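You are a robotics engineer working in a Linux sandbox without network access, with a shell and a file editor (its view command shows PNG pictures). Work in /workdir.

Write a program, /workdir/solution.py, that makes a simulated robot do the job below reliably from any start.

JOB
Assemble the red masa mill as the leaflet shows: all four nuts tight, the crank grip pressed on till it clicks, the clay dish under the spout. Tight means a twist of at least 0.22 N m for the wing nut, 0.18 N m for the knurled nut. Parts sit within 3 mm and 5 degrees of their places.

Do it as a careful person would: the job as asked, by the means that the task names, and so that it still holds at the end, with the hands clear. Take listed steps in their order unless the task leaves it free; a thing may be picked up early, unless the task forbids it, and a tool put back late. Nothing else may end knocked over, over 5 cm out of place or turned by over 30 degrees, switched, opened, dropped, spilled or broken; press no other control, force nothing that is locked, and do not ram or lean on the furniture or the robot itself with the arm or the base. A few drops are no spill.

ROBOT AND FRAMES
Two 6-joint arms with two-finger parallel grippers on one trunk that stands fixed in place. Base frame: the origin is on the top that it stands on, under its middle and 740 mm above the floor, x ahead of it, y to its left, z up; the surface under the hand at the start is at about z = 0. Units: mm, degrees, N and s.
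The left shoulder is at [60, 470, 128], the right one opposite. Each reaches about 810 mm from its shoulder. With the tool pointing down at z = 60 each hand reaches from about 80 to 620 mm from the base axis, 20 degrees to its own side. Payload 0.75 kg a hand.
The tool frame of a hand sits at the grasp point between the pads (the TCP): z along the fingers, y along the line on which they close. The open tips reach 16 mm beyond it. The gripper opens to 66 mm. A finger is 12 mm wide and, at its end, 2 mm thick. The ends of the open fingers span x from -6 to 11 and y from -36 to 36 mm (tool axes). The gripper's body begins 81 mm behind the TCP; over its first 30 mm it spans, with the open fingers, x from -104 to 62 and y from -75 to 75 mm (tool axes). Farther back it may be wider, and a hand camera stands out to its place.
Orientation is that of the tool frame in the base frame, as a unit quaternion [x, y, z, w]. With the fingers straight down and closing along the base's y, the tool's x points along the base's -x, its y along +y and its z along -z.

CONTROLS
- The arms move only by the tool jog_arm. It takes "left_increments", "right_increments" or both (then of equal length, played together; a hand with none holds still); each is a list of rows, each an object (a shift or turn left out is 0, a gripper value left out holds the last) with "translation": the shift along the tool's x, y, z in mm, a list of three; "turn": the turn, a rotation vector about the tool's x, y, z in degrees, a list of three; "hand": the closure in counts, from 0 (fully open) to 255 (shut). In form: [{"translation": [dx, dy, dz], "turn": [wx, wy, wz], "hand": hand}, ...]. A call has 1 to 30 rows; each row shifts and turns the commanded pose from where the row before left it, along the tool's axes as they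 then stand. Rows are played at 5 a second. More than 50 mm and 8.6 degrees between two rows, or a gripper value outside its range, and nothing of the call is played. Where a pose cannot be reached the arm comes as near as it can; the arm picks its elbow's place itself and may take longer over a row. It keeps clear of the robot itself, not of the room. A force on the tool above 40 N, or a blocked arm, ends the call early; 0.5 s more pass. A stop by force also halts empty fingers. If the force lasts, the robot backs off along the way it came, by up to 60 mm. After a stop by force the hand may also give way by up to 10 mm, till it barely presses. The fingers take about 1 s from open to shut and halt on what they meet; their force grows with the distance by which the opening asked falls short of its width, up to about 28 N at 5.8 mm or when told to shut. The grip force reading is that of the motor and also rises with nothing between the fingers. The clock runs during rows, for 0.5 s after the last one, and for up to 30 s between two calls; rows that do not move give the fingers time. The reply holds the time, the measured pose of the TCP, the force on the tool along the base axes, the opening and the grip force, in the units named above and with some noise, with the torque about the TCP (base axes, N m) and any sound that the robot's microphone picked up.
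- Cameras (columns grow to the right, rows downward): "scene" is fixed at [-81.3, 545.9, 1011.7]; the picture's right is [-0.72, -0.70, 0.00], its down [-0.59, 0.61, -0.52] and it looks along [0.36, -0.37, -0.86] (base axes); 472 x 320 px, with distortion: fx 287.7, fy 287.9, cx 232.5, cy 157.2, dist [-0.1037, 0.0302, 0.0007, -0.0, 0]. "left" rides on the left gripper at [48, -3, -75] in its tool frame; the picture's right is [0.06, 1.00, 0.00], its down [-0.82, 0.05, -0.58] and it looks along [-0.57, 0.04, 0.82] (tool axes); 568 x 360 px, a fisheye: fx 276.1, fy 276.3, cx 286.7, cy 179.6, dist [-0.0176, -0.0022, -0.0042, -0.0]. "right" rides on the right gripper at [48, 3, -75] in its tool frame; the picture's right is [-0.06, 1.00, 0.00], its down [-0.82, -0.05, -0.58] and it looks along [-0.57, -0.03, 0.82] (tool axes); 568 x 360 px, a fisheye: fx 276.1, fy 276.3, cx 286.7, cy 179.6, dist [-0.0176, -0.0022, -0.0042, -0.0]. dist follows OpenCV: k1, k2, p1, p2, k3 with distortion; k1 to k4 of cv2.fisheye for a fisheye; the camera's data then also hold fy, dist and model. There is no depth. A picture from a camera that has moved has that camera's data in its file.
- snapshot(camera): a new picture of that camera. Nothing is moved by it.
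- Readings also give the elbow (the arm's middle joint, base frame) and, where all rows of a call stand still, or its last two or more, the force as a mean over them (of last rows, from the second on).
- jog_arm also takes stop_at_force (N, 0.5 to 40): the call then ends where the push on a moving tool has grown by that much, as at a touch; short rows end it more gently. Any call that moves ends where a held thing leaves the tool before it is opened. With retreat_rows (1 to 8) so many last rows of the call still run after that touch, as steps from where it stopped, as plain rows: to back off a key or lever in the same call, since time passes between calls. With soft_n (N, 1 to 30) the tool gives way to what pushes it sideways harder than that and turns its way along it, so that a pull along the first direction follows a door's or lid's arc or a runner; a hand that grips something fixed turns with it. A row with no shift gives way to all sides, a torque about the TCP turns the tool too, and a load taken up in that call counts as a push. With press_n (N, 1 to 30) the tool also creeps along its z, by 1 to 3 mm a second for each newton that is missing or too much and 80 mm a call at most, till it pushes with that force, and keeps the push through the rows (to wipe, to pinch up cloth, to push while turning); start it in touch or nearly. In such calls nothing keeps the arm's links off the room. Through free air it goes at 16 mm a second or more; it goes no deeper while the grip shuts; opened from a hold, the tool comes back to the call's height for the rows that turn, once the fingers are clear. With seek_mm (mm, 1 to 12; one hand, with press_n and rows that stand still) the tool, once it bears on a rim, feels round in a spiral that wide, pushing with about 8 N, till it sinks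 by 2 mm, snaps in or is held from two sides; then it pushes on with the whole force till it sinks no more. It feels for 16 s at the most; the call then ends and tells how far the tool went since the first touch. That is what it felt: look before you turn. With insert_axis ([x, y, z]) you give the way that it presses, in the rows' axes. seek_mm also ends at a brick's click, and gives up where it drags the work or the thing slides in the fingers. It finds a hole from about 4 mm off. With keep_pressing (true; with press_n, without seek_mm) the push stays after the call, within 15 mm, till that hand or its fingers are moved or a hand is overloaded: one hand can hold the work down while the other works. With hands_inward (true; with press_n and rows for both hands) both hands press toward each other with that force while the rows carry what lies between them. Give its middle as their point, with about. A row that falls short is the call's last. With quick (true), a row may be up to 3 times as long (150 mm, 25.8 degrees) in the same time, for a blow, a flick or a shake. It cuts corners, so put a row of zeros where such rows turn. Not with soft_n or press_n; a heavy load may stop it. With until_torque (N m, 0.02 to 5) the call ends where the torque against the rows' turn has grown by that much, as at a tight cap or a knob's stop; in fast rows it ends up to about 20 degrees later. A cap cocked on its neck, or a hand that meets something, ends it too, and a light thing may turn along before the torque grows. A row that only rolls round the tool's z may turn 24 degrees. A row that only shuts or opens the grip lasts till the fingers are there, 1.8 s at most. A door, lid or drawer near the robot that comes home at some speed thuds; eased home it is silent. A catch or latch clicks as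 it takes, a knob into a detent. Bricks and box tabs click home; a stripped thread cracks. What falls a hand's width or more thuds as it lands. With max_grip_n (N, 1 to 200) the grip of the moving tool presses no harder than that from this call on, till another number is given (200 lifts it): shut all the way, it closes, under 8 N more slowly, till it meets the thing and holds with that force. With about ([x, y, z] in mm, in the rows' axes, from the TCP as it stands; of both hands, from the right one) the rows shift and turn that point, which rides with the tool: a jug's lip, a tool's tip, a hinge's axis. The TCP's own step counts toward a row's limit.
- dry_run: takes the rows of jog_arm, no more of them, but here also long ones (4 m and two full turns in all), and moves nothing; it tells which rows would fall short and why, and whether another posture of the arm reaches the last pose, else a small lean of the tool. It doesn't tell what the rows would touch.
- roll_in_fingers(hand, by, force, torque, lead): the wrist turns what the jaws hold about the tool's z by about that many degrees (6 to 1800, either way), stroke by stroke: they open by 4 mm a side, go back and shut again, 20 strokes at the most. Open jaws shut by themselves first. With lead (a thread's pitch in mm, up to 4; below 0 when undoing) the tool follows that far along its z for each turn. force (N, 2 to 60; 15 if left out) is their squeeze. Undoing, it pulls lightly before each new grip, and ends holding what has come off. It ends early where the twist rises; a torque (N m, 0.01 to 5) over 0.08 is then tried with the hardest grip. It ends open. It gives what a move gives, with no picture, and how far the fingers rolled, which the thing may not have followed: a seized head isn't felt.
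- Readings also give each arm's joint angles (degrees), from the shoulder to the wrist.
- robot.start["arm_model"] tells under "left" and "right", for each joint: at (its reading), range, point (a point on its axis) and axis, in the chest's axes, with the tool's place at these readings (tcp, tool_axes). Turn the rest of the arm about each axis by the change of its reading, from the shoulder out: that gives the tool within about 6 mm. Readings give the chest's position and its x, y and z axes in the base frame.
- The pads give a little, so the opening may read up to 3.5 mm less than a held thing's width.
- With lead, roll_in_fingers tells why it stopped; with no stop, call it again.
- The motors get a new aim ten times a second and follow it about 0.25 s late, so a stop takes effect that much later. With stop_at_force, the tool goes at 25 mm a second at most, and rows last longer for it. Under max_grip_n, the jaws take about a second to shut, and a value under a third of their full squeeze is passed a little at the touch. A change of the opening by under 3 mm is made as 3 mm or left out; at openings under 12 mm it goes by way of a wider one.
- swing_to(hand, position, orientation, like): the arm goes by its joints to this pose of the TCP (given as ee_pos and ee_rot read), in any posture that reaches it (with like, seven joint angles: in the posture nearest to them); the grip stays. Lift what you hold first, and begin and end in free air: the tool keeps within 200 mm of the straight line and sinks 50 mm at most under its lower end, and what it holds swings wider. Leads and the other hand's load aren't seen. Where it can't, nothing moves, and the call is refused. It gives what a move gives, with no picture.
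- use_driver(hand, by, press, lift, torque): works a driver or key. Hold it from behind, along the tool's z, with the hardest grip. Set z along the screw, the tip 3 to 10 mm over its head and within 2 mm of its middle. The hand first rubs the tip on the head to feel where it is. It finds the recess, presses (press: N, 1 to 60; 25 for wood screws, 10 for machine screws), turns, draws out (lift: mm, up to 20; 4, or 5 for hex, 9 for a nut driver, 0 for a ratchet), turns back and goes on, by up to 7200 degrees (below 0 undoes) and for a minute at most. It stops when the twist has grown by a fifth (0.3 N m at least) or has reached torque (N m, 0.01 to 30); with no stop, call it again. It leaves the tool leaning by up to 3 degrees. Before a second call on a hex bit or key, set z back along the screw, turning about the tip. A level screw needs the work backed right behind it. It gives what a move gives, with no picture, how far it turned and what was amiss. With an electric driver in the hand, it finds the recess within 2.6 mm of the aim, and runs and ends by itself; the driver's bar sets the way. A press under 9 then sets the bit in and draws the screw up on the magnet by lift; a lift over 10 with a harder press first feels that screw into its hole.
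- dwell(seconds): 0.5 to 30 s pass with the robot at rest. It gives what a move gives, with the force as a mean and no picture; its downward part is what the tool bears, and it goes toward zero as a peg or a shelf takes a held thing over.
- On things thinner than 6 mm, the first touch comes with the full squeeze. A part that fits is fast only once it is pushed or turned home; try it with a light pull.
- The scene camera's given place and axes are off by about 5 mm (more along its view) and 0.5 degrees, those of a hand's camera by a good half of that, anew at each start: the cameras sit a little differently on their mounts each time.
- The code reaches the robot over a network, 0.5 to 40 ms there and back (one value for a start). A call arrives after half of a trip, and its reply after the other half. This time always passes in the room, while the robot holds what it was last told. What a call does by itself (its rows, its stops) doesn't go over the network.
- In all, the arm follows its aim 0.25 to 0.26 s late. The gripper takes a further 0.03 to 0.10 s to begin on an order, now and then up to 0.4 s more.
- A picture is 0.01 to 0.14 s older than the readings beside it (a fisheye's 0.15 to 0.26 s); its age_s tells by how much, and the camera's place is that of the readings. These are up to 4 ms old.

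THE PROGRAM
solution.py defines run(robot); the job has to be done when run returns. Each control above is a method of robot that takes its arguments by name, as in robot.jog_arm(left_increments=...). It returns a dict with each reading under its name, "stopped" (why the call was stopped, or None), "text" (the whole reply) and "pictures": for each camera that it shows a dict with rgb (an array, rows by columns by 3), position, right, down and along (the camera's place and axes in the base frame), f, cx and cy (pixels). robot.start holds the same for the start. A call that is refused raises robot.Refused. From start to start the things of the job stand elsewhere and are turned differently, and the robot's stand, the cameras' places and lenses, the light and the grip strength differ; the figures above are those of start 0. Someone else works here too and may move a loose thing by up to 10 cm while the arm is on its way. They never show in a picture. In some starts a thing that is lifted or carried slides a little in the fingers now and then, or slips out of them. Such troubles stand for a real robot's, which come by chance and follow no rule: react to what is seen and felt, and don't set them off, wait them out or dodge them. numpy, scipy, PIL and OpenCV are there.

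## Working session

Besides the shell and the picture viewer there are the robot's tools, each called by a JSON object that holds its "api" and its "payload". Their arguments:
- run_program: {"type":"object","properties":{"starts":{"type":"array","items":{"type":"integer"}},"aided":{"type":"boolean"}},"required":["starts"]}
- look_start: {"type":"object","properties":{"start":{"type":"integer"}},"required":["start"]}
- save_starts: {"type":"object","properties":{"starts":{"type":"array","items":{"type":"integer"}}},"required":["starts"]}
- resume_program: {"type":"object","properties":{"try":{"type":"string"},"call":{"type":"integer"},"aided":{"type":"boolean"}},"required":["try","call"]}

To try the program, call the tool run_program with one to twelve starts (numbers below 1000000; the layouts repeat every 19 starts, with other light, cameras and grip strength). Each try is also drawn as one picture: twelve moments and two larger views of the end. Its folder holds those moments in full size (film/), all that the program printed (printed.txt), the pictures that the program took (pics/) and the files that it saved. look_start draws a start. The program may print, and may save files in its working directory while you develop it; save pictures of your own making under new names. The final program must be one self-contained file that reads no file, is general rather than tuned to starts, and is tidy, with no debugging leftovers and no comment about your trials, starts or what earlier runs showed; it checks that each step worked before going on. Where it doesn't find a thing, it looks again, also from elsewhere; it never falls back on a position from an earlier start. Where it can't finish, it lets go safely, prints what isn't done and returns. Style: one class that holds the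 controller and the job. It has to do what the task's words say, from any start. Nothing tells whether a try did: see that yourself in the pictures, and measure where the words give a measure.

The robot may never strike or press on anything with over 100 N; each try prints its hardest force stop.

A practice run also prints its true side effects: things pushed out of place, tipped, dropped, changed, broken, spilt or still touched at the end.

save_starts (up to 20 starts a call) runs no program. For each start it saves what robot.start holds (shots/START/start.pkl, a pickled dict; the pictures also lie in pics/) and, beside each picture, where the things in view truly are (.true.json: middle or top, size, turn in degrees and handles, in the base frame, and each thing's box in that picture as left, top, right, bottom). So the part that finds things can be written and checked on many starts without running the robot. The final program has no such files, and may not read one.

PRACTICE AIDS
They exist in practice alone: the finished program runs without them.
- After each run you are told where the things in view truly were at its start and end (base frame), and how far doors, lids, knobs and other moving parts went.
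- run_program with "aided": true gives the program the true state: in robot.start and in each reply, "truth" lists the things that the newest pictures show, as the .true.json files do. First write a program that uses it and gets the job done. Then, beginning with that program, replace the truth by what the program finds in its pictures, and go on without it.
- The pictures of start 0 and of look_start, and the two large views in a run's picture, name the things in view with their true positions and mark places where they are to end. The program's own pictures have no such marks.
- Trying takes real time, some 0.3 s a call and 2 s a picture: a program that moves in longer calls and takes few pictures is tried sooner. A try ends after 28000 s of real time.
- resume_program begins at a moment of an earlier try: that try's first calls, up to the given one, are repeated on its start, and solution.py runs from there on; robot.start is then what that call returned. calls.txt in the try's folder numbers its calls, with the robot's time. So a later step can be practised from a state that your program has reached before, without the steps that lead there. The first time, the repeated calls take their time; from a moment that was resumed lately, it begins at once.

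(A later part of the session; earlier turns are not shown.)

```bash
cd /workdir; cat src/a_math.py src/b_shape.py src/d_arm.py
```

```text
import dataclasses
import functools
import itertools

import cv2
import numpy as np
from scipy.spatial import ConvexHull, cKDTree
from scipy.spatial.transform import Rotation

# ----------------------------------------------------------------------------------------------
# Poses: 4 x 4 matrices in millimetres. A twist is a shift (mm) and a rotation vector (rad).
# ----------------------------------------------------------------------------------------------

UP = np.array([0.0, 0.0, 1.0])
DEG = np.pi / 180


def rotation(vector):
    return cv2.Rodrigues(np.asarray(vector, float))[0]


def rotation_vector(matrix):
    return Rotation.from_matrix(matrix[:3, :3]).as_rotvec()


def pose(position=(0, 0, 0), axes=None):
    out = np.eye(4)
    out[:3, 3] = position
    if axes is not None:
        out[:3, :3] = axes
    return out


def upright(x, y, z=0.0, yaw=0.0):
    return pose((x, y, z), rotation(UP * yaw * DEG))


def inverse(p):
    return pose(-p[:3, :3].T @ p[:3, 3], p[:3, :3].T)


def carry(p, points):
    return np.asarray(points, float) @ p[:3, :3].T + p[:3, 3]


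def shifted(p, shift):
    return pose(p[:3, 3] + shift, p[:3, :3])


def raised(p, height):
    return shifted(p, UP * height)


def spun(p, angle):
    """The pose turned about its own z axis."""
    return p @ upright(0, 0, 0, angle)


def from_twist(twist):
    return pose(twist[:3], rotation(twist[3:]))


def to_twist(p):
    return np.r_[p[:3, 3], rotation_vector(p)]


def adjoint(p):
    """Takes a twist from the frame p to its parent."""
    out = np.zeros((6, 6))
    out[:3, :3] = out[3:, 3:] = p[:3, :3]
    out[:3, 3:] = np.cross(p[:3, 3], p[:3, :3].T).T
    return out


def spread(*sigmas):
    """Covariance of a twist from three spreads in mm and three in degrees."""
    return np.diag(np.r_[sigmas[:3], np.multiply(sigmas[3:], DEG)] ** 2)


def unit(vectors):
    vectors = np.asarray(vectors, float)
    return vectors / (np.linalg.norm(vectors, axis=-1, keepdims=True) + 1e-12)


def wrap(angle, period=360.0):
    return (angle + period / 2) % period - period / 2


def yaw_of(p):
    return np.degrees(np.arctan2(p[1, 0] - p[0, 1], p[0, 0] + p[1, 1]))


def tilt_of(p):
    return np.degrees(np.arccos(np.clip(p[2, 2], -1, 1)))


def heading(vector):
    return np.degrees(np.arctan2(vector[1], vector[0]))


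def direction(angle):
    return np.array([np.cos(angle * DEG), np.sin(angle * DEG), 0.0])


def tool_axes(azimuth, lean):
    """Axes of a tool that leans from straight down so that its tips point towards the azimuth."""
    return rotation(UP * azimuth * DEG) @ rotation((0, -lean * DEG, 0)) @ np.diag([-1.0, 1.0, -1.0])


def between(a, b, share):
    turn = rotation_vector(inverse(a) @ b)
    return pose(a[:3, 3] + share * (b[:3, 3] - a[:3, 3]), a[:3, :3] @ rotation(share * turn))


# ----------------------------------------------------------------------------------------------
# Shapes: what a part looks like from a given eye, and what it hides.
# ----------------------------------------------------------------------------------------------

class Shape:
    """Turned surfaces about upright axes and convex solids, with the edges that show in a picture."""

    def __init__(self):
        self.cones, self.solids, self.rings, self.lines, self.flanks = [], [], [], [], []

    def turned(self, profile, at=(0, 0), rings=None, flanks=None):
        """A surface turned from (radius, height) corners; rings and flanks pick those that show."""
        for i, (a, b) in enumerate(zip(profile, profile[1:])):
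            self.cones.append((*at, *a, *b))
            if a[1] != b[1] and (flanks is None or i in flanks):
                self.flanks.append((*at, *a, *b))
        self.rings += [(*at, *c) for i, c in enumerate(profile) if c[0] > 0 and (rings is None or i in rings)]
        return self

    def solid(self, corners):
        hull = ConvexHull(corners)
        self.solids.append((np.unique(hull.equations.round(5), axis=0), hull.points[hull.simplices]))
        return self

    def box(self, low, high, frame=None, edges='xyz'):
        frame = np.eye(4) if frame is None else frame
        self.solid(carry(frame, list(itertools.product(*zip(low, high)))))
        for axis in ('xyz'.index(name) for name in edges):
            for corner in itertools.product(*zip(low, high)):
                if corner[axis] == low[axis]:
                    end = np.array(corner, float)
                    end[axis] = high[axis]
                    self.lines.append(carry(frame, [corner, end]))
        return self

    def path(self, *corners):
        self.lines += [np.array(pair, float) for pair in zip(corners, corners[1:])]
        return self

    def square(self, side, z):
        h = side / 2
        return self.path((h, h, z), (-h, h, z), (-h, -h, z), (h, -h, z), (h, h, z))

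    def outline(self, eye, step):
        """Points on the edges as seen from the eye, about a step apart, and their tangents."""
        points, tangents, lines = [], [], list(self.lines)
        for x, y, r, z in self.rings:
            count = max(12, int(2 * np.pi * r / step))
            a = np.arange(count) * 2 * np.pi / count
            points.append(np.c_[x + r * np.cos(a), y + r * np.sin(a), np.full(count, z)])
            tangents.append(np.c_[-np.sin(a), np.cos(a), np.zeros(count)])
        for x, y, r0, z0, r1, z1 in self.flanks:
            away = np.hypot(eye[0] - x, eye[1] - y)
            at_eye = r0 + (r1 - r0) * (eye[2] - z0) / (z1 - z0)
            if away > abs(at_eye):
                for side in (1, -1):
                    a = np.arctan2(eye[1] - y, eye[0] - x) + side * np.arccos(at_eye / away)
                    lines.append(np.array([(x + r * np.cos(a), y + r * np.sin(a), z) for r, z in ((r0, z0), (r1, z1))]))
        for a, b in lines:
            count = max(1, int(np.linalg.norm(b - a) / step))
            points.append(a + np.outer((np.arange(count) + 0.5) / count, b - a))
            tangents.append(np.tile(unit(b - a), (count, 1)))
        return np.vstack(points), np.vstack(tangents)

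    def depth(self, origins, ways, near=0.0):
        """How far each ray goes before it meets the shape (infinite where it passes by)."""
        origins, ways = np.broadcast_arrays(np.asarray(origins, np.float32), np.asarray(ways, np.float32))
        best = np.full(len(ways), np.inf, np.float32)
        with np.errstate(all='ignore'):
            for x, y, r0, z0, r1, z1 in self.cones:
                ox, oy, oz = origins[:, 0] - x, origins[:, 1] - y, origins[:, 2]
                dx, dy, dz = ways.T
                if z0 == z1:
                    t = (z0 - oz) / dz
                    r = np.hypot(ox + t * dx, oy + t * dy)
                    best = np.where((t > near) & (t < best) & (r >= min(r0, r1)) & (r <= max(r0, r1)), t, best)
                    continue
                slope = (r1 - r0) / (z1 - z0)
                r = r0 + slope * (oz - z0)
                a = dx * dx + dy * dy - (slope * dz) ** 2
                b = ox * dx + oy * dy - r * slope * dz
                root = np.sqrt(b * b - a * (ox * ox + oy * oy - r * r))
                for t in ((-b - root) / a, (-b + root) / a):
                    z = oz + t * dz
                    best = np.where((t > near) & (t < best) & (z >= min(z0, z1)) & (z <= max(z0, z1)), t, best)
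            for planes, _ in self.solids:
                facing = ways @ planes[:, :3].T + 1e-9
                t = -(origins @ planes[:, :3].T + planes[:, 3]) / facing
                enter, leave = np.where(facing < 0, t, near).max(1), np.where(facing > 0, t, np.inf).min(1)
                t = np.maximum(enter, near)
                best = np.where((leave > t) & (t < best), t, best)
        return best

    def hides(self, points, eye, near=1.0):
        ways = eye - points
        return self.depth(points, unit(ways), near) < np.linalg.norm(ways, axis=1)

    def cloud(self, step):
        """Points all over the surface, about a step apart."""
        patches = []
        for x, y, r0, z0, r1, z1 in self.cones:
            a, share = np.meshgrid(np.linspace(0, 2 * np.pi, int(12 * max(r0, r1) / step) + 6),
                                   np.linspace(0, 1, int(2 * np.hypot(r1 - r0, z1 - z0) / step) + 2))
            r = r0 + share * (r1 - r0)
            patches.append(np.dstack([x + r * np.cos(a), y + r * np.sin(a), z0 + share * (z1 - z0)]))
        for a, b, c in (triangle for _, triangles in self.solids for triangle in triangles):
            u, v = np.meshgrid(*(np.linspace(0, 1, int(2 * np.linalg.norm(side) / step) + 2) for side in (b - a, c - a)))
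            patches.append((a + u[..., None] * (b - a) + v[..., None] * (c - a))[u + v <= 1])
        corners = [triangles.reshape(-1, 3) for _, triangles in self.solids]
        points = np.vstack(corners + [patch.reshape(-1, 3) for patch in patches])
        return points[np.unique(np.floor(points / step).astype(int) @ (1 << 24, 1 << 12, 1), return_index=True)[1]]


# ----------------------------------------------------------------------------------------------
# One arm: its joints, its errors, its hand and the room that it takes.
# ----------------------------------------------------------------------------------------------

JOINTS = [0, 1, 3, 4, 5, 6]
PLAY = np.array([0.25, 0.8, 0.4, 0.35, 0.38, 0.35])            # degrees by which friction holds a joint back
STIFFNESS = np.array([43, 265, 227, 10.4, 37, 10.4]) * DEG     # N m for each degree that a joint lags
OPEN = 66.0
PINCH = pose((4.3, 0, 12))                                     # where the fingertips hold, in the tool frame


def angle_about(axis, a, b):
    return np.degrees(np.arctan2(axis @ np.cross(a, b), a @ b - (a @ axis) * (b @ axis)))


def finger_edges(width):
    """The edges of the two fingers that stand out in the hand's own picture."""
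    shape = Shape()
    for side in (1, -1):
        inner, outer = (np.array(corners) * (1, side, 1) + (0, side * width / 2, 0) for corners in (
            [(8.3, 0, 16), (-0.7, -0.1, 16), (-23.2, 6.25, -45.8)], [(9.4, 2.5, 14.9), (17.5, 20.3, -25.8)]))
        shape.path(*inner).path(*outer)
    return shape


def finger_covers(width):
    """For each finger, a polygon that hides what the finger hides from the hand's own camera."""
    corners = np.array([(9.2, 0, 16), (-0.7, 0, 16), (-27, 7.3, -56), (10, 5, -80), (25, 90, -85), (31, 90, -42),
                        (22, 27, -34), (17.5, 20.3, -25.8), (9.2, 2, 16), (9.2, 0, 16)])
    polygon = np.vstack([np.linspace(a, b, 6) for a, b in zip(corners, corners[1:])])
    return [polygon * (1, side, 1) + (0, side * width / 2, 0) for side in (1, -1)]


def loft(*sections):
    """Corners of rectangles (z, least x, most x, least y, most y)."""
    return np.array([(x, y, z) for z, *span in sections for x in span[:2] for y in span[2:]], float)


FINGER = loft((16, -0.7, 9.3, 0, 2), (-26, -16, 21, 4.2, 19), (-50, -25, 28, 6.5, 27), (-76, -20, 20, 9, 27))
PALM = [loft((-76, -18, 20, -75, 75), (-104, -22, 22, -75, 75)),
        loft((-104, -28, 26, -34, 34), (-235, -32, 32, -34, 34)),
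        loft((-76, 36, 60, -12, 12), (-104, 20, 62, -14, 14)),
        loft((-96, -105, -103, -23, 23), (-120, -113, -25, -23, 23), (-145, -70, -25, -23, 23))]


@functools.lru_cache(maxsize=None)
def hand_shape(width):
    shape = Shape()
    for corners in [FINGER * (1, side, 1) + (0, side * width / 2, 0) for side in (1, -1)] + PALM:
        shape.solid(corners)
    return shape


@functools.lru_cache(maxsize=None)
def hand_cloud(width, step):
    points = hand_shape(width).cloud(step)
    return np.vstack([points[points[:, 2] > -78], hand_shape(width).cloud(2 * step)])


class Arm:
    """Kinematics from the robot's arm model, with the joint and camera errors found so far."""

    def __init__(self, side, start):
        model, chest = start['arm_model'][side], np.round(start['chest position'])
        self.side = side
        self.zero = np.array(model['at'])[JOINTS]
        self.limits = np.array(model['range'])[JOINTS]
        self.limits[[0, 2], 1] = 76, 150    # beyond these the robot refuses, to keep the arm off its own body
        self.points = np.array(model['point'])[JOINTS] + chest
        self.axes = unit(np.array(model['axis'])[JOINTS])
        along = self.axes[5] * np.sign(self.axes[5] @ model['tool_axes'][2])
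        across = unit(np.cross(along, model['tool_axes'][0]))
        self.rest = pose(model['tcp'] + chest, np.transpose([np.cross(across, along), across, along]))
        self.shoulder = self.points[1]
        self.offsets, self.bias = np.zeros(6), np.eye(4)
        self.read(start)
        self.aim, self.sag, self.load = self.joints, np.zeros(6), None
        self.given_mount = inverse(self.rest) @ camera_pose(start['pictures'][side])
        self.mount = self.given_mount

    def read(self, reply):
        side = self.side
        self.reading = pose(reply[side + '_ee_pos'], Rotation.from_quat(reply[side + '_ee_rot']).as_matrix())
        self.joints = self.matched(np.array(reply[side + '_joint angles'])[JOINTS], 0.06, self.reading, 0.06)
        self.width = reply[side + '_width']

    def matched(self, joints, joint_error, reading, turn_error):
        """The joints that agree best with both their own rough readings and that of the tool."""
        tool = self.forward(joints)
        moves = adjoint(inverse(tool)) @ self.twists(joints)
        weight = np.linalg.inv(spread(0.1, 0.1, 0.1, turn_error, turn_error, turn_error))
        return joints + np.linalg.solve(moves.T @ weight @ moves + np.eye(6) / joint_error ** 2,
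                                        moves.T @ weight @ to_twist(inverse(tool) @ reading))

    def chain(self, joints):
        frames = [np.eye(4)]
        for point, axis, angle in zip(self.points, self.axes, (joints - self.zero) * DEG):
            turn = rotation(axis * angle)
            frames.append(frames[-1] @ pose(point - turn @ point, turn))
        return frames

    def forward(self, joints):
        return self.chain(joints)[-1] @ self.rest

    def twists(self, joints):
        """Columns: the twist of the tool in the base frame for a degree of each joint."""
        columns = []
        for frame, point, axis in zip(self.chain(joints), self.points, self.axes):
            axis = frame[:3, :3] @ axis
            columns.append(np.r_[np.cross(carry(frame, point), axis), axis] * DEG)
        return np.transpose(columns)

    def solve(self, target):
        """The joints for a tool pose, with the elbow up; None where the wrist is out of reach."""
        axes, upper, fore = self.axes, self.points[2] - self.shoulder, self.points[4] - self.points[2]
        wrist = carry(target @ inverse(self.rest), self.points[4]) - self.shoulder
        bend = (wrist @ wrist - upper @ upper - fore @ fore) / (2 * np.linalg.norm(upper) * np.linalg.norm(fore))
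        if abs(bend) >= 1:
            return None
        turns = np.zeros(6)
        turns[2] = np.degrees(np.arccos(bend)) - angle_about(axes[2], upper, fore)
        turns[0] = angle_about(axes[0], upper + fore, wrist)
        waist, elbow = rotation(axes[0] * turns[0] * DEG), rotation(axes[2] * turns[2] * DEG)
        turns[1] = angle_about(axes[1], upper + elbow @ fore, waist.T @ wrist)
        hand = (waist @ rotation(axes[1] * turns[1] * DEG) @ elbow).T @ target[:3, :3]
        pitch = np.degrees(np.arccos(np.clip(unit(fore) @ hand[:, 2], -1, 1)))
        turns[4] = pitch - angle_about(axes[4], fore, self.rest[:3, 2])
        pitched = rotation(axes[4] * turns[4] * DEG) @ self.rest[:3, :3]
        turns[3] = angle_about(axes[3], pitched[:, 2], hand[:, 2])
        turns[5] = angle_about(axes[5], self.rest[:3, 0], self.rest[:3, :3] @ pitched.T
                               @ rotation(-axes[3] * turns[3] * DEG) @ hand[:, 0])
        return wrap(self.zero + turns)

    def tool(self, joints=None):
        """Where the tool truly is at these joint readings."""
        return self.forward((self.joints if joints is None else joints) + self.offsets) @ self.bias

    def joints_for(self, tool, margin=2.0):
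        """The joint readings at which the tool is truly at this pose; None unless well within reach."""
        joints = self.solve(tool @ inverse(self.bias))
        if joints is None:
            return None
        joints = joints - self.offsets
        inside = (joints > self.limits[:, 0] + margin) & (joints < self.limits[:, 1] - margin)
        return joints if inside.all() and joints[2] > 18 + margin and joints[4] > 10 + margin else None

    def lag_for(self, force, point):
        """By how much the aims have to lead the joints to push with a force at a point."""
        return self.twists(self.joints).T @ np.r_[force, np.cross(point, force)] / DEG / 1000 / STIFFNESS

    def links(self, joints):
        """Points along the middle of the forearm and the upper arm."""
        frames = self.chain(joints + self.offsets)
        elbow, wrist = carry(frames[2], self.points[2]), carry(frames[4], self.points[4])
        return np.vstack([np.linspace(wrist, elbow, 16), np.linspace(elbow, self.shoulder, 16)])

    def cloud(self):
        """Points on the whole arm as it stands."""
        ball = 40 * unit(list(itertools.product((-1, 0, 1), repeat=3)))
        links = np.vstack([self.links(self.joints), np.linspace(self.shoulder, self.shoulder * (1, 1, 0), 6)])
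        return np.vstack([carry(self.tool(), hand_cloud(round(self.width), 5)), (links[:, None] + ball).reshape(-1, 3)])
```

```bash
cd /workdir; cat src/g_job.py
```

```text
# ----------------------------------------------------------------------------------------------
# The controller and the job.
# ----------------------------------------------------------------------------------------------

ROOMY = 16.0      # mm kept clear around a hand that travels
TALLEST = 200.0   # nothing on the table is higher; the hands stay above it till they have seen the table
FAR = 40.0        # gaps wider than this count alike
LEAFLET = (560, 110, 0), (760, 640, 260)     # the corner of the table that the leaflet stands in
ON_TABLE = spread(3, 3, 1.5, 0.4, 0.4, 4)   # the doubt about a part that was just found


class Trouble(Exception):
    """A step did not go as it should."""


def span(a, b):
    """Roughly how far a hand's parts move between two poses."""
    return max(np.linalg.norm(a[:3, 3] - b[:3, 3]), 4.5 * np.linalg.norm(rotation_vector(inverse(a) @ b)) / DEG)


class MillAssembler:
    def __init__(self, robot):
        self.robot, self.reply = robot, robot.start
        self.left, self.right = self.arms = [Arm(side, robot.start) for side in ('left', 'right')]
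        self.things = make_things()
        self.named = {thing.name: thing for thing in self.things}
        self.mill = self.named['mill']
        self.belief = Belief([(arm, name) for arm in self.arms for name in ('offsets', 'mount', 'bias')]
                             + [(thing, 'place') for thing in self.things])
        self.floor = TALLEST
        self.fixtures = Shape().turned([(45, 0), (45, 700)], (-10, 0)).box(*LEAFLET).cloud(12)

    def other(self, arm):
        return self.right if arm is self.left else self.left

    # Moving ------------------------------------------------------------------------------------

    def order(self, control, **arguments):
        self.reply = getattr(self.robot, control)(**arguments)
        for arm in self.arms:
            arm.read(self.reply)
        return self.reply

    def take_over(self, arm):
        """Sets the arm's command to where the arm stands, so that later rows start from a known pose."""
        aim = arm.joints + arm.sag
        tool = arm.forward(aim)
        self.order('swing_to', hand=arm.side, position=tool[:3, 3].tolist(),
                   orientation=Rotation.from_matrix(tool[:3, :3]).as_quat().tolist(), like=np.insert(aim, 2, 0).tolist())
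        arm.aim = aim

    @staticmethod
    def rows(arm, aims):
        """The rows that lead the command through these joint aims."""
        rows, tools = [], [arm.forward(aim) for aim in [arm.aim, *aims]]
        for a, b in zip(tools, tools[1:]):
            count = int(span(a, b) // 38) + 1
            for i in range(count):
                step = to_twist(inverse(between(a, b, i / count)) @ between(a, b, (i + 1) / count))
                rows.append({'translation': step[:3].tolist(), 'turn': (step[3:] / DEG).tolist()})
        return rows

    def play(self, arm, aims, width=None, rest=0, **options):
        rows = self.rows(arm, aims) + [{'translation': [0, 0, 0]} for _ in range(rest)]
        if width is not None:
            rows[0]['hand'] = int(round(255 * (1 - np.clip(width / OPEN, 0, 1))))
        arm.aim = aims[-1] if len(aims) else arm.aim
        for first in range(0, len(rows), 30):
            reply = self.order('jog_arm', **{arm.side + '_increments': rows[first:first + 30]}, **options)
            if reply['stopped'] or 'out of reach' in reply['text']:
                self.take_over(arm)
                raise Trouble(f"the {arm.side} arm stopped: {reply['stopped'] or 'out of reach'}")

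    def glide(self, arm, way, pace, rest=0, lead=None, width=None):
        """Follows joint waypoints at a pace in mm a row, leading each joint by its friction and sag.

        With a lead the tool is taken to be in touch, so that falling short teaches nothing about the sag."""
        way = np.array([arm.joints, *way])
        tools = [arm.forward(joints) for joints in way]
        lengths = np.array([span(a, b) + 1e-3 for a, b in zip(tools, tools[1:])])
        middles = np.cumsum(lengths) - lengths / 2
        limits = np.r_[np.broadcast_to(pace, len(lengths)), 5, 5]
        paces = np.sqrt((limits ** 2 + 16 * abs(middles[:, None] - np.r_[middles, 0, lengths.sum()])).min(1))
        clock = np.r_[0, np.cumsum(lengths / paces)]
        times = np.linspace(0, clock[-1], int(np.ceil(clock[-1])) + 1)
        samples = np.transpose([np.interp(times, clock, column) for column in way.T])
        extra = np.zeros(6) if lead is None else lead
        side, aims = np.clip((arm.aim - arm.joints - arm.sag) / PLAY, -1, 1), []
        for before, joints in zip(samples, samples[1:]):
            side = np.clip(side + (joints - before) / 0.1, -1, 1)
            aims.append(joints + arm.sag + side * PLAY + extra)
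        self.play(arm, aims, width, rest)
        if lead is None:
            arm.sag = arm.sag + 0.7 * np.clip(way[-1] - arm.joints, -1, 1) * (abs(side) == 1)

    @staticmethod
    def line(arm, start, end):
        """Joint waypoints along a straight line; None where some of it is out of reach."""
        count = int(span(start, end) // 8) + 1
        way = [arm.joints_for(between(start, end, (i + 1) / count), 0) for i in range(count)]
        return None if any(joints is None for joints in way) else way

    def slide(self, arm, tool, pace=10, **options):
        way = self.line(arm, arm.tool(), tool)
        if way is None:
            raise Trouble(f'the {arm.side} arm cannot reach along its way')
        self.glide(arm, way, pace, **options)

    def set_fingers(self, arm, width):
        self.play(arm, [], width, rest=1)

    # Keeping clear -----------------------------------------------------------------------------

    def obstacles(self, arm, without=()):
        clouds = [carry(thing.where(), thing.fine) for thing in self.things
                  if thing.place is not None and thing.holder is not arm and thing not in without]
        return cKDTree(np.vstack(clouds + [self.fixtures, self.other(arm).cloud()]), balanced_tree=False, compact_nodes=False)

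    @staticmethod
    def gap(obstacles, points, limit=FAR):
        return min(obstacles.query(points, distance_upper_bound=limit)[0].min(), limit)

    def hand_gap(self, arm, obstacles, joints, width, step=4, limit=FAR):
        """The room around the hand and arm. Fingertips need less of it than the rest."""
        cloud = hand_cloud(round(width), step)
        points = carry(arm.tool(joints), cloud)
        gaps = np.minimum(obstacles.query(points, distance_upper_bound=limit)[0], points[:, 2] - self.floor)
        gaps += np.clip(cloud[:, 2] / 2, 0, 6) * (gaps > 1.8)
        return min(gaps.min(), limit, self.gap(obstacles, arm.links(joints)[:24], limit + 35) - 35)

    def load_gap(self, arm, obstacles, joints):
        if arm.load is None:
            return FAR
        points = carry(arm.tool(joints) @ arm.load.place, arm.load.coarse)
        return min(self.gap(obstacles, points), points[:, 2].min())

    def way_out(self, arm, obstacles, joints, width):
        """Waypoints from a tight place to where there is room to travel; None if there is no such way."""
        def gaps(at):
            return np.array([self.hand_gap(arm, obstacles, at, width, limit=ROOMY + 3), self.load_gap(arm, obstacles, at)])

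        start, first = arm.tool(joints), gaps(joints)
        if first.min() >= ROOMY:
            return []
        back, home = -start[:3, 2], unit((arm.shoulder - start[:3, 3]) * (1, 1, 0))
        ways = [UP, back] if arm.load else [back, UP]
        for way in ways + ([unit(UP + home), home] if first[1] > 4 else []):
            waypoints = []
            for distance in range(6, 260, 6):
                waypoints.append(arm.joints_for(shifted(start, way * distance), 0))
                if waypoints[-1] is None:
                    break
                now = gaps(waypoints[-1])
                if (now < np.where(first > 3, 2.2, 0)).any():
                    break
                if now.min() >= ROOMY:
                    return waypoints
                first = np.where(now > 5, np.maximum(first, now), first) if arm.load is None else first
        return None

    def crossing(self, arm, obstacles, start, end, width):
        """Waypoints and their room on the straight way between two postures; None if it is not clear."""
        count = int(max(span(arm.forward(start), arm.forward(end)), 6 * abs(end - start).max()) // 15) + 1
        way, gaps = np.linspace(start, end, count + 1)[1:], []
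        for joints in way:
            gaps.append(min(self.hand_gap(arm, obstacles, joints, width, 8), self.load_gap(arm, obstacles, joints)))
            if gaps[-1] < ROOMY - 3 or joints[4] < 8:
                return None
        return list(zip(way, gaps))

    def route(self, arm, obstacles, start, end, width):
        """A clear way between two roomy postures: straight, else over raised or drawn-in ones."""
        def detour(joints, up, inward):
            tool = arm.tool(joints)
            return arm.joints_for(shifted(tool, UP * up + inward * unit((arm.shoulder - tool[:3, 3]) * (1, 1, 0))))

        middle = (start + end) / 2
        shifts = [(up, inward) for up in (0, 40, 80, 140, 210, 280) for inward in (0, 70, 150)][1:]
        options = [[]] + [[detour(joints, *shift)] for shift in shifts for joints in (middle, start, end)]
        options += [[detour(start, *a), detour(end, *b)] for a in shifts[2::2] for b in shifts[2::2]]
        options = [[start, *vias, end] for vias in options if all(via is not None for via in vias)]
        crossing = functools.lru_cache(None)(lambda a, b: self.crossing(arm, obstacles, np.array(a), np.array(b), width))
        for stops in sorted(options, key=lambda stops: (abs(np.diff(stops, axis=0)) * (3, 3, 2, 1, 1, 1)).max(1).sum()):
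            legs = list(zip(map(tuple, stops), map(tuple, stops[1:])))
            if all(crossing(*leg) for leg in legs):
                return [point for leg in legs for point in crossing(*leg)]
        return None

    def travel(self, arm, tool, width=None, rest=1):
        """Takes the tool to a pose anywhere, clear of everything that is known."""
        obstacles, goal = self.obstacles(arm), arm.joints_for(tool, 0)
        if goal is None:
            raise Trouble(f'the {arm.side} arm cannot reach its goal')
        widest = arm.width if width is None else max(width, arm.width)
        out = self.way_out(arm, obstacles, arm.joints, arm.width)
        back = self.way_out(arm, obstacles, goal, arm.width if width is None else width)
        middle = None
        if out is not None and back is not None:
            middle = self.route(arm, obstacles, ([arm.joints] + out)[-1], ([goal] + back)[-1], widest)
        if middle is None:
            raise Trouble(f'the {arm.side} arm finds no clear way')
        if out and width is not None:
            self.glide(arm, out, 12)
            out = []
        way = out + [joints for joints, _ in middle] + ([goal] + back)[-2::-1]
        paces = [12] * len(out) + [np.clip(gap, 12, 34) for _, gap in middle] + [12] * len(back)
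        self.glide(arm, way, paces, rest, width=width)
        arm.bias = np.eye(4)
        self.belief.reset((arm, 'bias'), spread(0.6, 0.6, 0.6, 0.15, 0.15, 0.15))

    # Seeing ------------------------------------------------------------------------------------

    def snapshot(self, arm):
        """A picture with the arm, joints and opening that it was taken with."""
        picture = self.robot.snapshot(camera=arm.side)['pictures'][arm.side]
        arm.joints = arm.matched(arm.joints, 0.5, camera_pose(picture) @ inverse(arm.given_mount), 0.02)
        return picture, arm, arm.joints, arm.width

    @staticmethod
    def view(snapshot):
        picture, arm, joints, width = snapshot
        view = View(picture, arm, joints)
        for polygon in finger_covers(width):
            view.cover(carry(inverse(arm.mount), polygon))
        return view

    @staticmethod
    def arm_terms(arm, joints, frame, sign):
        """How the arm's errors move its tool, as a twist in this frame."""
        return [((arm, 'offsets'), sign * adjoint(inverse(frame)) @ arm.twists(joints + arm.offsets)),
                ((arm, 'bias'), sign * adjoint(inverse(frame) @ arm.tool(joints)))]

    def dependence(self, view, thing):
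        """How all the unknowns move a thing as this view shows it."""
        arm, place = view.arm, thing.where()
        terms = [((thing, 'place'), np.eye(6)), ((arm, 'mount'), -adjoint(inverse(place) @ view.eye()))]
        terms += self.arm_terms(arm, view.joints, place, -1)
        if thing.holder:
            terms += self.arm_terms(thing.holder, thing.holder.joints, place, 1)
        return self.belief.dependence(terms)

    def hiders(self, view, thing):
        """The shapes, in the camera's frame, that may stand before a thing."""
        eye, into, other = view.eye()[:3, 3], inverse(view.eye()), self.other(view.arm)
        way = thing.where()[:3, 3] - eye
        hiders = [(hand_shape(round(other.width)), into @ other.tool())]
        for near in self.things:
            if near is not thing and near.place is not None:
                off = near.where()[:3, 3] - eye
                if np.linalg.norm(off - way * np.clip(off @ way / (way @ way), 0, 1)) < near.size + thing.size:
                    hiders.append((near.shape, into @ near.where()))
        return hiders

    def locate(self, view, thing, least=0.35):
        """Looks for a thing where it is believed to be, and improves all beliefs if it is seen there."""
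        expected, dependence = inverse(view.eye()) @ thing.where(), self.dependence(view, thing)
        fit = view.fit(thing.shape, expected, self.belief.doubt(dependence), self.hiders(view, thing))
        if fit is None or fit.support < least or self.belief.surprise(dependence, *fit.evidence(expected)) > 5:
            return None
        self.belief.update(dependence, *fit.evidence(expected))
        return fit

    def look(self, arms, things):
        """Takes a picture with each hand and returns the things that were seen."""
        views = [self.view(self.snapshot(arm)) for arm in arms]
        return {thing for thing in things for view in views if self.locate(view, thing)}

    def believe(self, thing, place, doubt, holder=None):
        if thing.holder:
            thing.holder.load = None
        thing.place, thing.holder = place, holder
        if holder:
            holder.load = thing
        self.belief.reset((thing, 'place'), doubt)

    @staticmethod
    def viewpoint(arm, target, distance, azimuth, lean, roll=0):
        """The tool pose whose camera has the target at this distance, ahead of the fingertips."""
        sight = unit((-0.3, 0, 0.95))
        axes = tool_axes(azimuth, lean) @ rotation(sight * roll * DEG)
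        return pose(target - axes @ (arm.mount[:3, 3] + sight * distance), axes)

    def bearing(self, arm, point):
        return heading(point - arm.shoulder)
< truncated lines 287-322 >
...lan = Plan(views, low, high)
        plan.free[(plan.places > LEAFLET[0][:2]).all(2)] = 0
        for thing in things:
            self.put(thing, None)
        for thing in self.things:
            if thing.place is not None and not thing.holder:
                points = carry(thing.place, thing.fine)
                plan.strike(points[points[:, 2] < 45])
        for thing in sorted(things, key=lambda thing: TELLING.index(thing.name)):
            rated = [(score + np.mean([self.support(views, each) for each in self.put(thing, place)]), place)
                     for score, place in plan.candidates(thing, 4)]
            rating, place = max(rated, key=lambda entry: entry[0])
            self.rated = rated
            for each in self.put(thing, place if rating > 1.05 else None):
                if each.place is not None:
                    for view in self.nearest(views, place[:3, 3] + UP * 15, 3):
                        self.locate(view, each)
                    plan.strike(carry(each.place, each.fine))
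            self.searched(thing)
        return [thing for thing in things if thing.place is None]

    # Calibrating -------------------------------------------------------------------------------

    def learn_mount(self, snapshot):
        """The fingers show in their own camera's picture and tell how it sits on the hand."""
        picture, arm, joints, width = snapshot
        dependence, expected = self.belief.dependence([((arm, 'mount'), -adjoint(arm.mount))]), inverse(arm.mount)
        fit = View(picture, arm, joints).fit(finger_edges(width), expected, self.belief.doubt(dependence))
        if fit and fit.support > 0.6:
            self.belief.update(dependence, *fit.evidence(expected))

    def doubt_arms(self, share):
        for arm in self.arms:
            self.belief.reset((arm, 'offsets'), np.diag(share * np.array([1.3, 0.5, 0.5, 3, 3, 3])) ** 2)
            self.belief.reset((arm, 'mount'), share ** 2 * spread(2.5, 2.5, 4, 0.3, 0.3, 0.3))

    def learn_from_mill(self, snapshot):
        arm = snapshot[1]
        self.belief.reset((arm, 'bias'), spread(0.3, 0.3, 0.3, 0.08, 0.08, 0.08))
        fit = self.locate(self.view(snapshot), self.mill, 0.45)
        arm.bias = np.eye(4)
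        return fit

    def photograph(self, arm, target, distance, turn=0, leans=(-10, 5, 20, 35), roll=0):
        """A snapshot of the target from the nearest viewpoint like this that has room; None if none has."""
        obstacles = self.obstacles(arm)
        for farther, lean in itertools.product((0, 30, 60, 100, 140), leans):
            tool = self.viewpoint(arm, target, distance + farther, self.bearing(arm, target) + turn, lean, roll)
            joints = arm.joints_for(tool, 6)
            if joints is not None and self.hand_gap(arm, obstacles, joints, arm.width, 8) > ROOMY + 4:
                self.travel(arm, tool, rest=2)
                return self.snapshot(arm)
        return None

    def survey(self):
        """Pictures of the whole table, from above."""
        targets = {self.right: [(220, -60), (370, -90), (540, -160), (350, -290), (190, -270)],
                   self.left: [(440, 520), (260, 470), (440, 300), (250, 260), (230, 70), (380, 110)]}
        snapshots = []
        for arm in (self.right, self.left):
            self.park(self.other(arm))
            snapshots += [self.photograph(arm, np.array([*target, 0.0]), 310) for target in targets[arm]]
        return [snapshot for snapshot in snapshots if snapshot]

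    def find_mill(self, snapshots):
        """The mill is the largest red patch."""
        patches = []
        for snapshot in snapshots:
            red, green, blue = np.moveaxis(cv2.blur(np.asarray(snapshot[0]['rgb'], np.float32), (3, 3)) + 8, 2, 0)
            mask = (red > 1.4 * green) & (red > 1.3 * blue) & (green < 1.3 * blue)
            _, _, stats, middles = cv2.connectedComponentsWithStats(mask.astype(np.uint8))
            patches += [(area, middle, snapshot) for area, middle in zip(stats[1:, 4], middles[1:])]
        for _, middle, snapshot in sorted(patches, key=lambda patch: -patch[0])[:4]:
            view, fits = self.view(snapshot), []
            spot = view.spot(middle, 65)
            for yaw in (0, 12, -12):
                self.believe(self.mill, upright(*spot[:2], 0, yaw), spread(15, 15, 0.01, 0.01, 0.01, 4))
                doubt = self.belief.doubt(self.dependence(view, self.mill))
                fit = view.fit(self.mill.shape, inverse(view.eye()) @ self.mill.place, doubt, keep=10)
                fits += [fit] if fit else []
            best = max(fits, key=lambda fit: fit.support, default=None)
            if best and best.support > 0.45:
                place = view.eye() @ best.place
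                self.believe(self.mill, upright(*place[:2, 3], 0, yaw_of(place)), spread(20, 20, 0.01, 0.01, 0.01, 4))
                self.belief.update(self.dependence(view, self.mill), *best.evidence(inverse(view.eye()) @ self.mill.place))
                return
        raise Trouble('the mill is not in sight')

    def calibrate(self, snapshots):
        """Finds each arm's joint and camera errors from pictures of the mill, which is bolted down."""
        looks = {self.left: [(260, 35, 25, 40), (260, -20, 30, -45), (250, 10, 0, 85), (250, 10, 5, -80), (280, 15, 42, 0),
                             (230, 20, 0, 0)],
                 self.right: [(340, 0, 35, 0), (320, -25, 40, 35), (320, 20, 40, -40), (330, 0, 35, 80), (330, 0, 35, -80),
                              (400, -5, 45, 0)]}
        for arm in self.arms:
            self.park(self.other(arm))
            for distance, turn, lean, roll in looks[arm]:
                snapshot = self.photograph(arm, carry(self.mill.place, (0, 0, 80)), distance, turn, (lean, lean + 8), roll)
                if snapshot:
                    snapshots.append(snapshot)
                    self.learn_from_mill(snapshot)
        for share in (0.5, 0.3):
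            self.doubt_arms(share)
            self.belief.reset((self.mill, 'place'), spread(3, 3, 0.01, 0.01, 0.01, 0.5))
            for arm in self.arms:
                for snapshot in [snapshot for snapshot in snapshots if snapshot[1] is arm][:3]:
                    self.learn_mount(snapshot)
            seen = [snapshot[1] for snapshot in snapshots if self.learn_from_mill(snapshot)]
        if min(seen.count(arm) for arm in self.arms) < 4:
            raise Trouble('the mill does not show clearly enough')
        self.doubt_arms(0)
        self.belief.reset((self.mill, 'place'), np.zeros((6, 6)))

    def get_ready(self):
        for arm in self.arms:
            self.take_over(arm)
        self.doubt_arms(1)
        snapshots = self.survey()
        for arm in self.arms:
            self.learn_mount(next(snapshot for snapshot in snapshots if snapshot[1] is arm))
        self.find_mill(snapshots)
        self.calibrate(snapshots)
        return snapshots

    # Choosing grips ----------------------------------------------------------------------------

    def strain(self, arm, obstacles, tool, width):
        """What speaks against a tool pose: little room and awkward joints. Infinite where it cannot be."""
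        joints = arm.joints_for(tool, 4)
        gap = 0 if joints is None else self.hand_gap(arm, obstacles, joints, width, 3, 12)
        if gap < 2.5:
            return np.inf
        return 250 / gap ** 2 - 1.7 + (joints[3] / 70) ** 2 + (joints[5] / 130) ** 4 + (28 / joints[2]) ** 4 + (22 / joints[4]) ** 4

    @staticmethod
    def headroom(obstacles, thing, place):
        """How far a thing has to be raised from a place to be free of all that is beside it and through it."""
        points = carry(place, thing.fine)
        beside = cKDTree(points[:, :2]).query(obstacles.data[:, :2], distance_upper_bound=12)[0] < 12
        return max(obstacles.data[beside & (obstacles.data[:, 2] < 260), 2].max(initial=0) - place[2, 3], 0) + ROOMY

    def landing(self, arm, obstacles, thing, tool, rise, drop):
        """The strain of setting a thing down, and how far above its goal it has to be let go."""
        if arm.joints_for(raised(tool, rise), 1) is None:
            return np.inf, 0
        worst, best = 0, (np.inf, 0)
        for height in np.r_[np.arange(0, drop + 1, 4), np.arange(drop + 6, rise, 8)][::-1]:
            worst = max(worst, self.strain(arm, obstacles, raised(tool, height), thing.width + 7))
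            if worst == np.inf:
                break
            best = min(best, (worst + height / 4, height)) if height <= drop else best
        return best

    def choose(self, arm, thing, start, goals, drop=0):
        """The best way to take a thing from its start to one of the goals: cost, grip, goal and drop."""
        obstacles, best, landings = self.obstacles(arm, [thing]), (np.inf, None, None, 0), {}
        rise = self.headroom(obstacles, thing, goals[0])
        takes = sorted(((rank + self.strain(arm, obstacles, start @ grip, thing.width + 12), grip) for rank, grip in thing.grips),
                       key=lambda take: take[0])
        for cost, grip in takes:
            if cost >= best[0]:
                break
            if self.way_out(arm, obstacles, arm.joints_for(start @ grip), thing.width + 12) is None:
                continue
            for goal in goals:
                key = np.round(goal @ grip + 1e-4, 2).tobytes()
                if key not in landings:
                    landings[key] = self.landing(arm, obstacles, thing, goal @ grip, rise, drop)
                if cost + landings[key][0] < best[0]:
                    best = cost + landings[key][0], grip, goal, landings[key][1]
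        return best

    def seat_of(self, thing):
        """Where a part belongs. Those with a square hole take their turn from the spindle."""
        turn = yaw_of(inverse(self.mill.place) @ self.named['spindle'].place) if thing.turns == SQUARE else 0
        return self.mill.place @ spun(thing.seat, turn)

    @staticmethod
    def lying(thing):
        """Where a thing lies, taken as level on its support; a round one as not turned."""
        return upright(*thing.place[:2, 3], thing.stand[1][2, 3] if thing.stand else thing.rest, yaw_of(thing.place) * bool(thing.period))

    def handover(self, thing, goals):
        """A free spot where the right hand can put a thing down and the left hand take it: cost and the way there."""
        obstacles, spots, best = self.obstacles(self.left, [thing]), [], (np.inf, None)
        for x, y, yaw in itertools.product(range(200, 330, 20), range(-160, 100, 20), range(0, thing.period or 1, 30)):
            spot = upright(x, y, 0, yaw)
            room = self.gap(obstacles, carry(spot, thing.coarse), 50)
            if room > 12:
                costs = [next((cost for cost, grip in thing.grips if arm.joints_for(spot @ grip, 5) is not None), np.inf) for arm in self.arms]
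                spots.append((sum(costs) - room / 10 + np.hypot(x - 250, y) / 100, spot))
        for _, spot in sorted(spots, key=lambda spot: spot[0])[:60:3]:
            onward = self.choose(self.left, thing, spot, goals, thing.drop)[0]
            if onward < best[0]:
                way = self.choose(self.right, thing, self.lying(thing), [spun(spot, turn) for turn in ((0,) if thing.period else ROUND)], 4)
                best = min(best, (way[0] + onward, way), key=lambda option: option[0])
            if best[0] < 10 + thing.drop:
                break
        return best

    # Taking ------------------------------------------------------------------------------------

    def settle(self, arm, tool, point, within=0.5, tries=4):
        """Moves to a pose and corrects, until this point of the tool is within a distance of its place."""
        for _ in range(tries):
            self.slide(arm, tool, 6, rest=1)
            if np.linalg.norm(carry(arm.tool(), point) - carry(tool, point)) < within:
                break

    def orient(self, view, thing):
        """Turns the belief about a thing to where its straight edges match the picture best."""
        place, scores = inverse(view.eye()) @ thing.where(), {}
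        for turn in np.arange(-thing.period / 2, thing.period / 2, 3):
            points, tangents = view.visible(thing.shape, spun(place, turn))
            if len(points) >= 12:
                scores[turn] = view.refine(points, tangents, spun(place, turn), spun(place, turn), spread(*[0.3] * 6), (3, 2.5)).support
        thing.place = spun(thing.place, max(scores, key=scores.get, default=0))

    def sight(self, arm, thing):
        """A close look at a thing on the table; True if it is about where it was believed to be."""
        view = self.view(self.snapshot(arm))
        self.believe(thing, thing.place if thing.period else upright(*thing.place[:3, 3]), ON_TABLE)
        if not self.locate(view, thing):
            return False
        if thing.name in ('grinding plate', 'worm'):
            self.orient(view, thing)
            self.believe(thing, thing.place, ON_TABLE)
            self.locate(view, thing)
        return True

    def hover(self, arm, tool, width):
        """A pose on the way in to a tool pose, from which the camera sees what the fingers will meet."""
        obstacles = self.obstacles(arm)
        out = self.way_out(arm, obstacles, arm.joints_for(tool, 0), width)
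        if not out:
            raise Trouble(f'the {arm.side} hand finds no way in')
        last = arm.tool(out[-1])
        farther = shifted(tool, 42 * unit(last[:3, 3] - tool[:3, 3]))
        joints = arm.joints_for(farther)
        return farther if len(out) < 7 and joints is not None and self.hand_gap(arm, obstacles, joints, width) > ROOMY else last

    def grasp(self, arm, thing, grip):
        """From the hover over a thing: goes in, shuts the fingers, lifts it a little and looks how it is held."""
        tool = upright(*thing.place[:3, 3], yaw_of(thing.place) * bool(thing.period)) @ grip
        self.settle(arm, shifted(tool, 14 * unit(arm.tool()[:3, 3] - tool[:3, 3])), PINCH[:3, 3], 1.0, 2)
        self.settle(arm, tool, PINCH[:3, 3], 1.0, 3)
        self.set_fingers(arm, 0)
        if not -5 < arm.width - thing.width < 4 or arm.width < 0.5:
            raise Trouble(f'the fingers did not close on the {thing.name}')
        off = inverse(arm.tool()) @ tool
        self.believe(thing, pose(off[:3, 3] * (1, 0, 1), off[:3, :3]) @ inverse(grip), spread(1.5, 1.5, 1.5, 2, 2, 3), arm)
        self.slide(arm, raised(arm.tool(), 24), 6, rest=2)
        if not self.look([arm], [thing]):
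            raise Trouble(f'the {thing.name} does not show in the hand')

    def watch(self, arm):
        """Sends a free hand to where its camera sees the mill from the side."""
        self.travel(arm, self.lookout(arm), OPEN)

    def lookout(self, arm):
        if arm is self.right:
            return self.viewpoint(arm, carry(self.mill.place, (0, 0, 150)), 290, 55, 45)
        return self.viewpoint(arm, carry(self.mill.place, (0, 0, 110)), 270, -40, 30)
```

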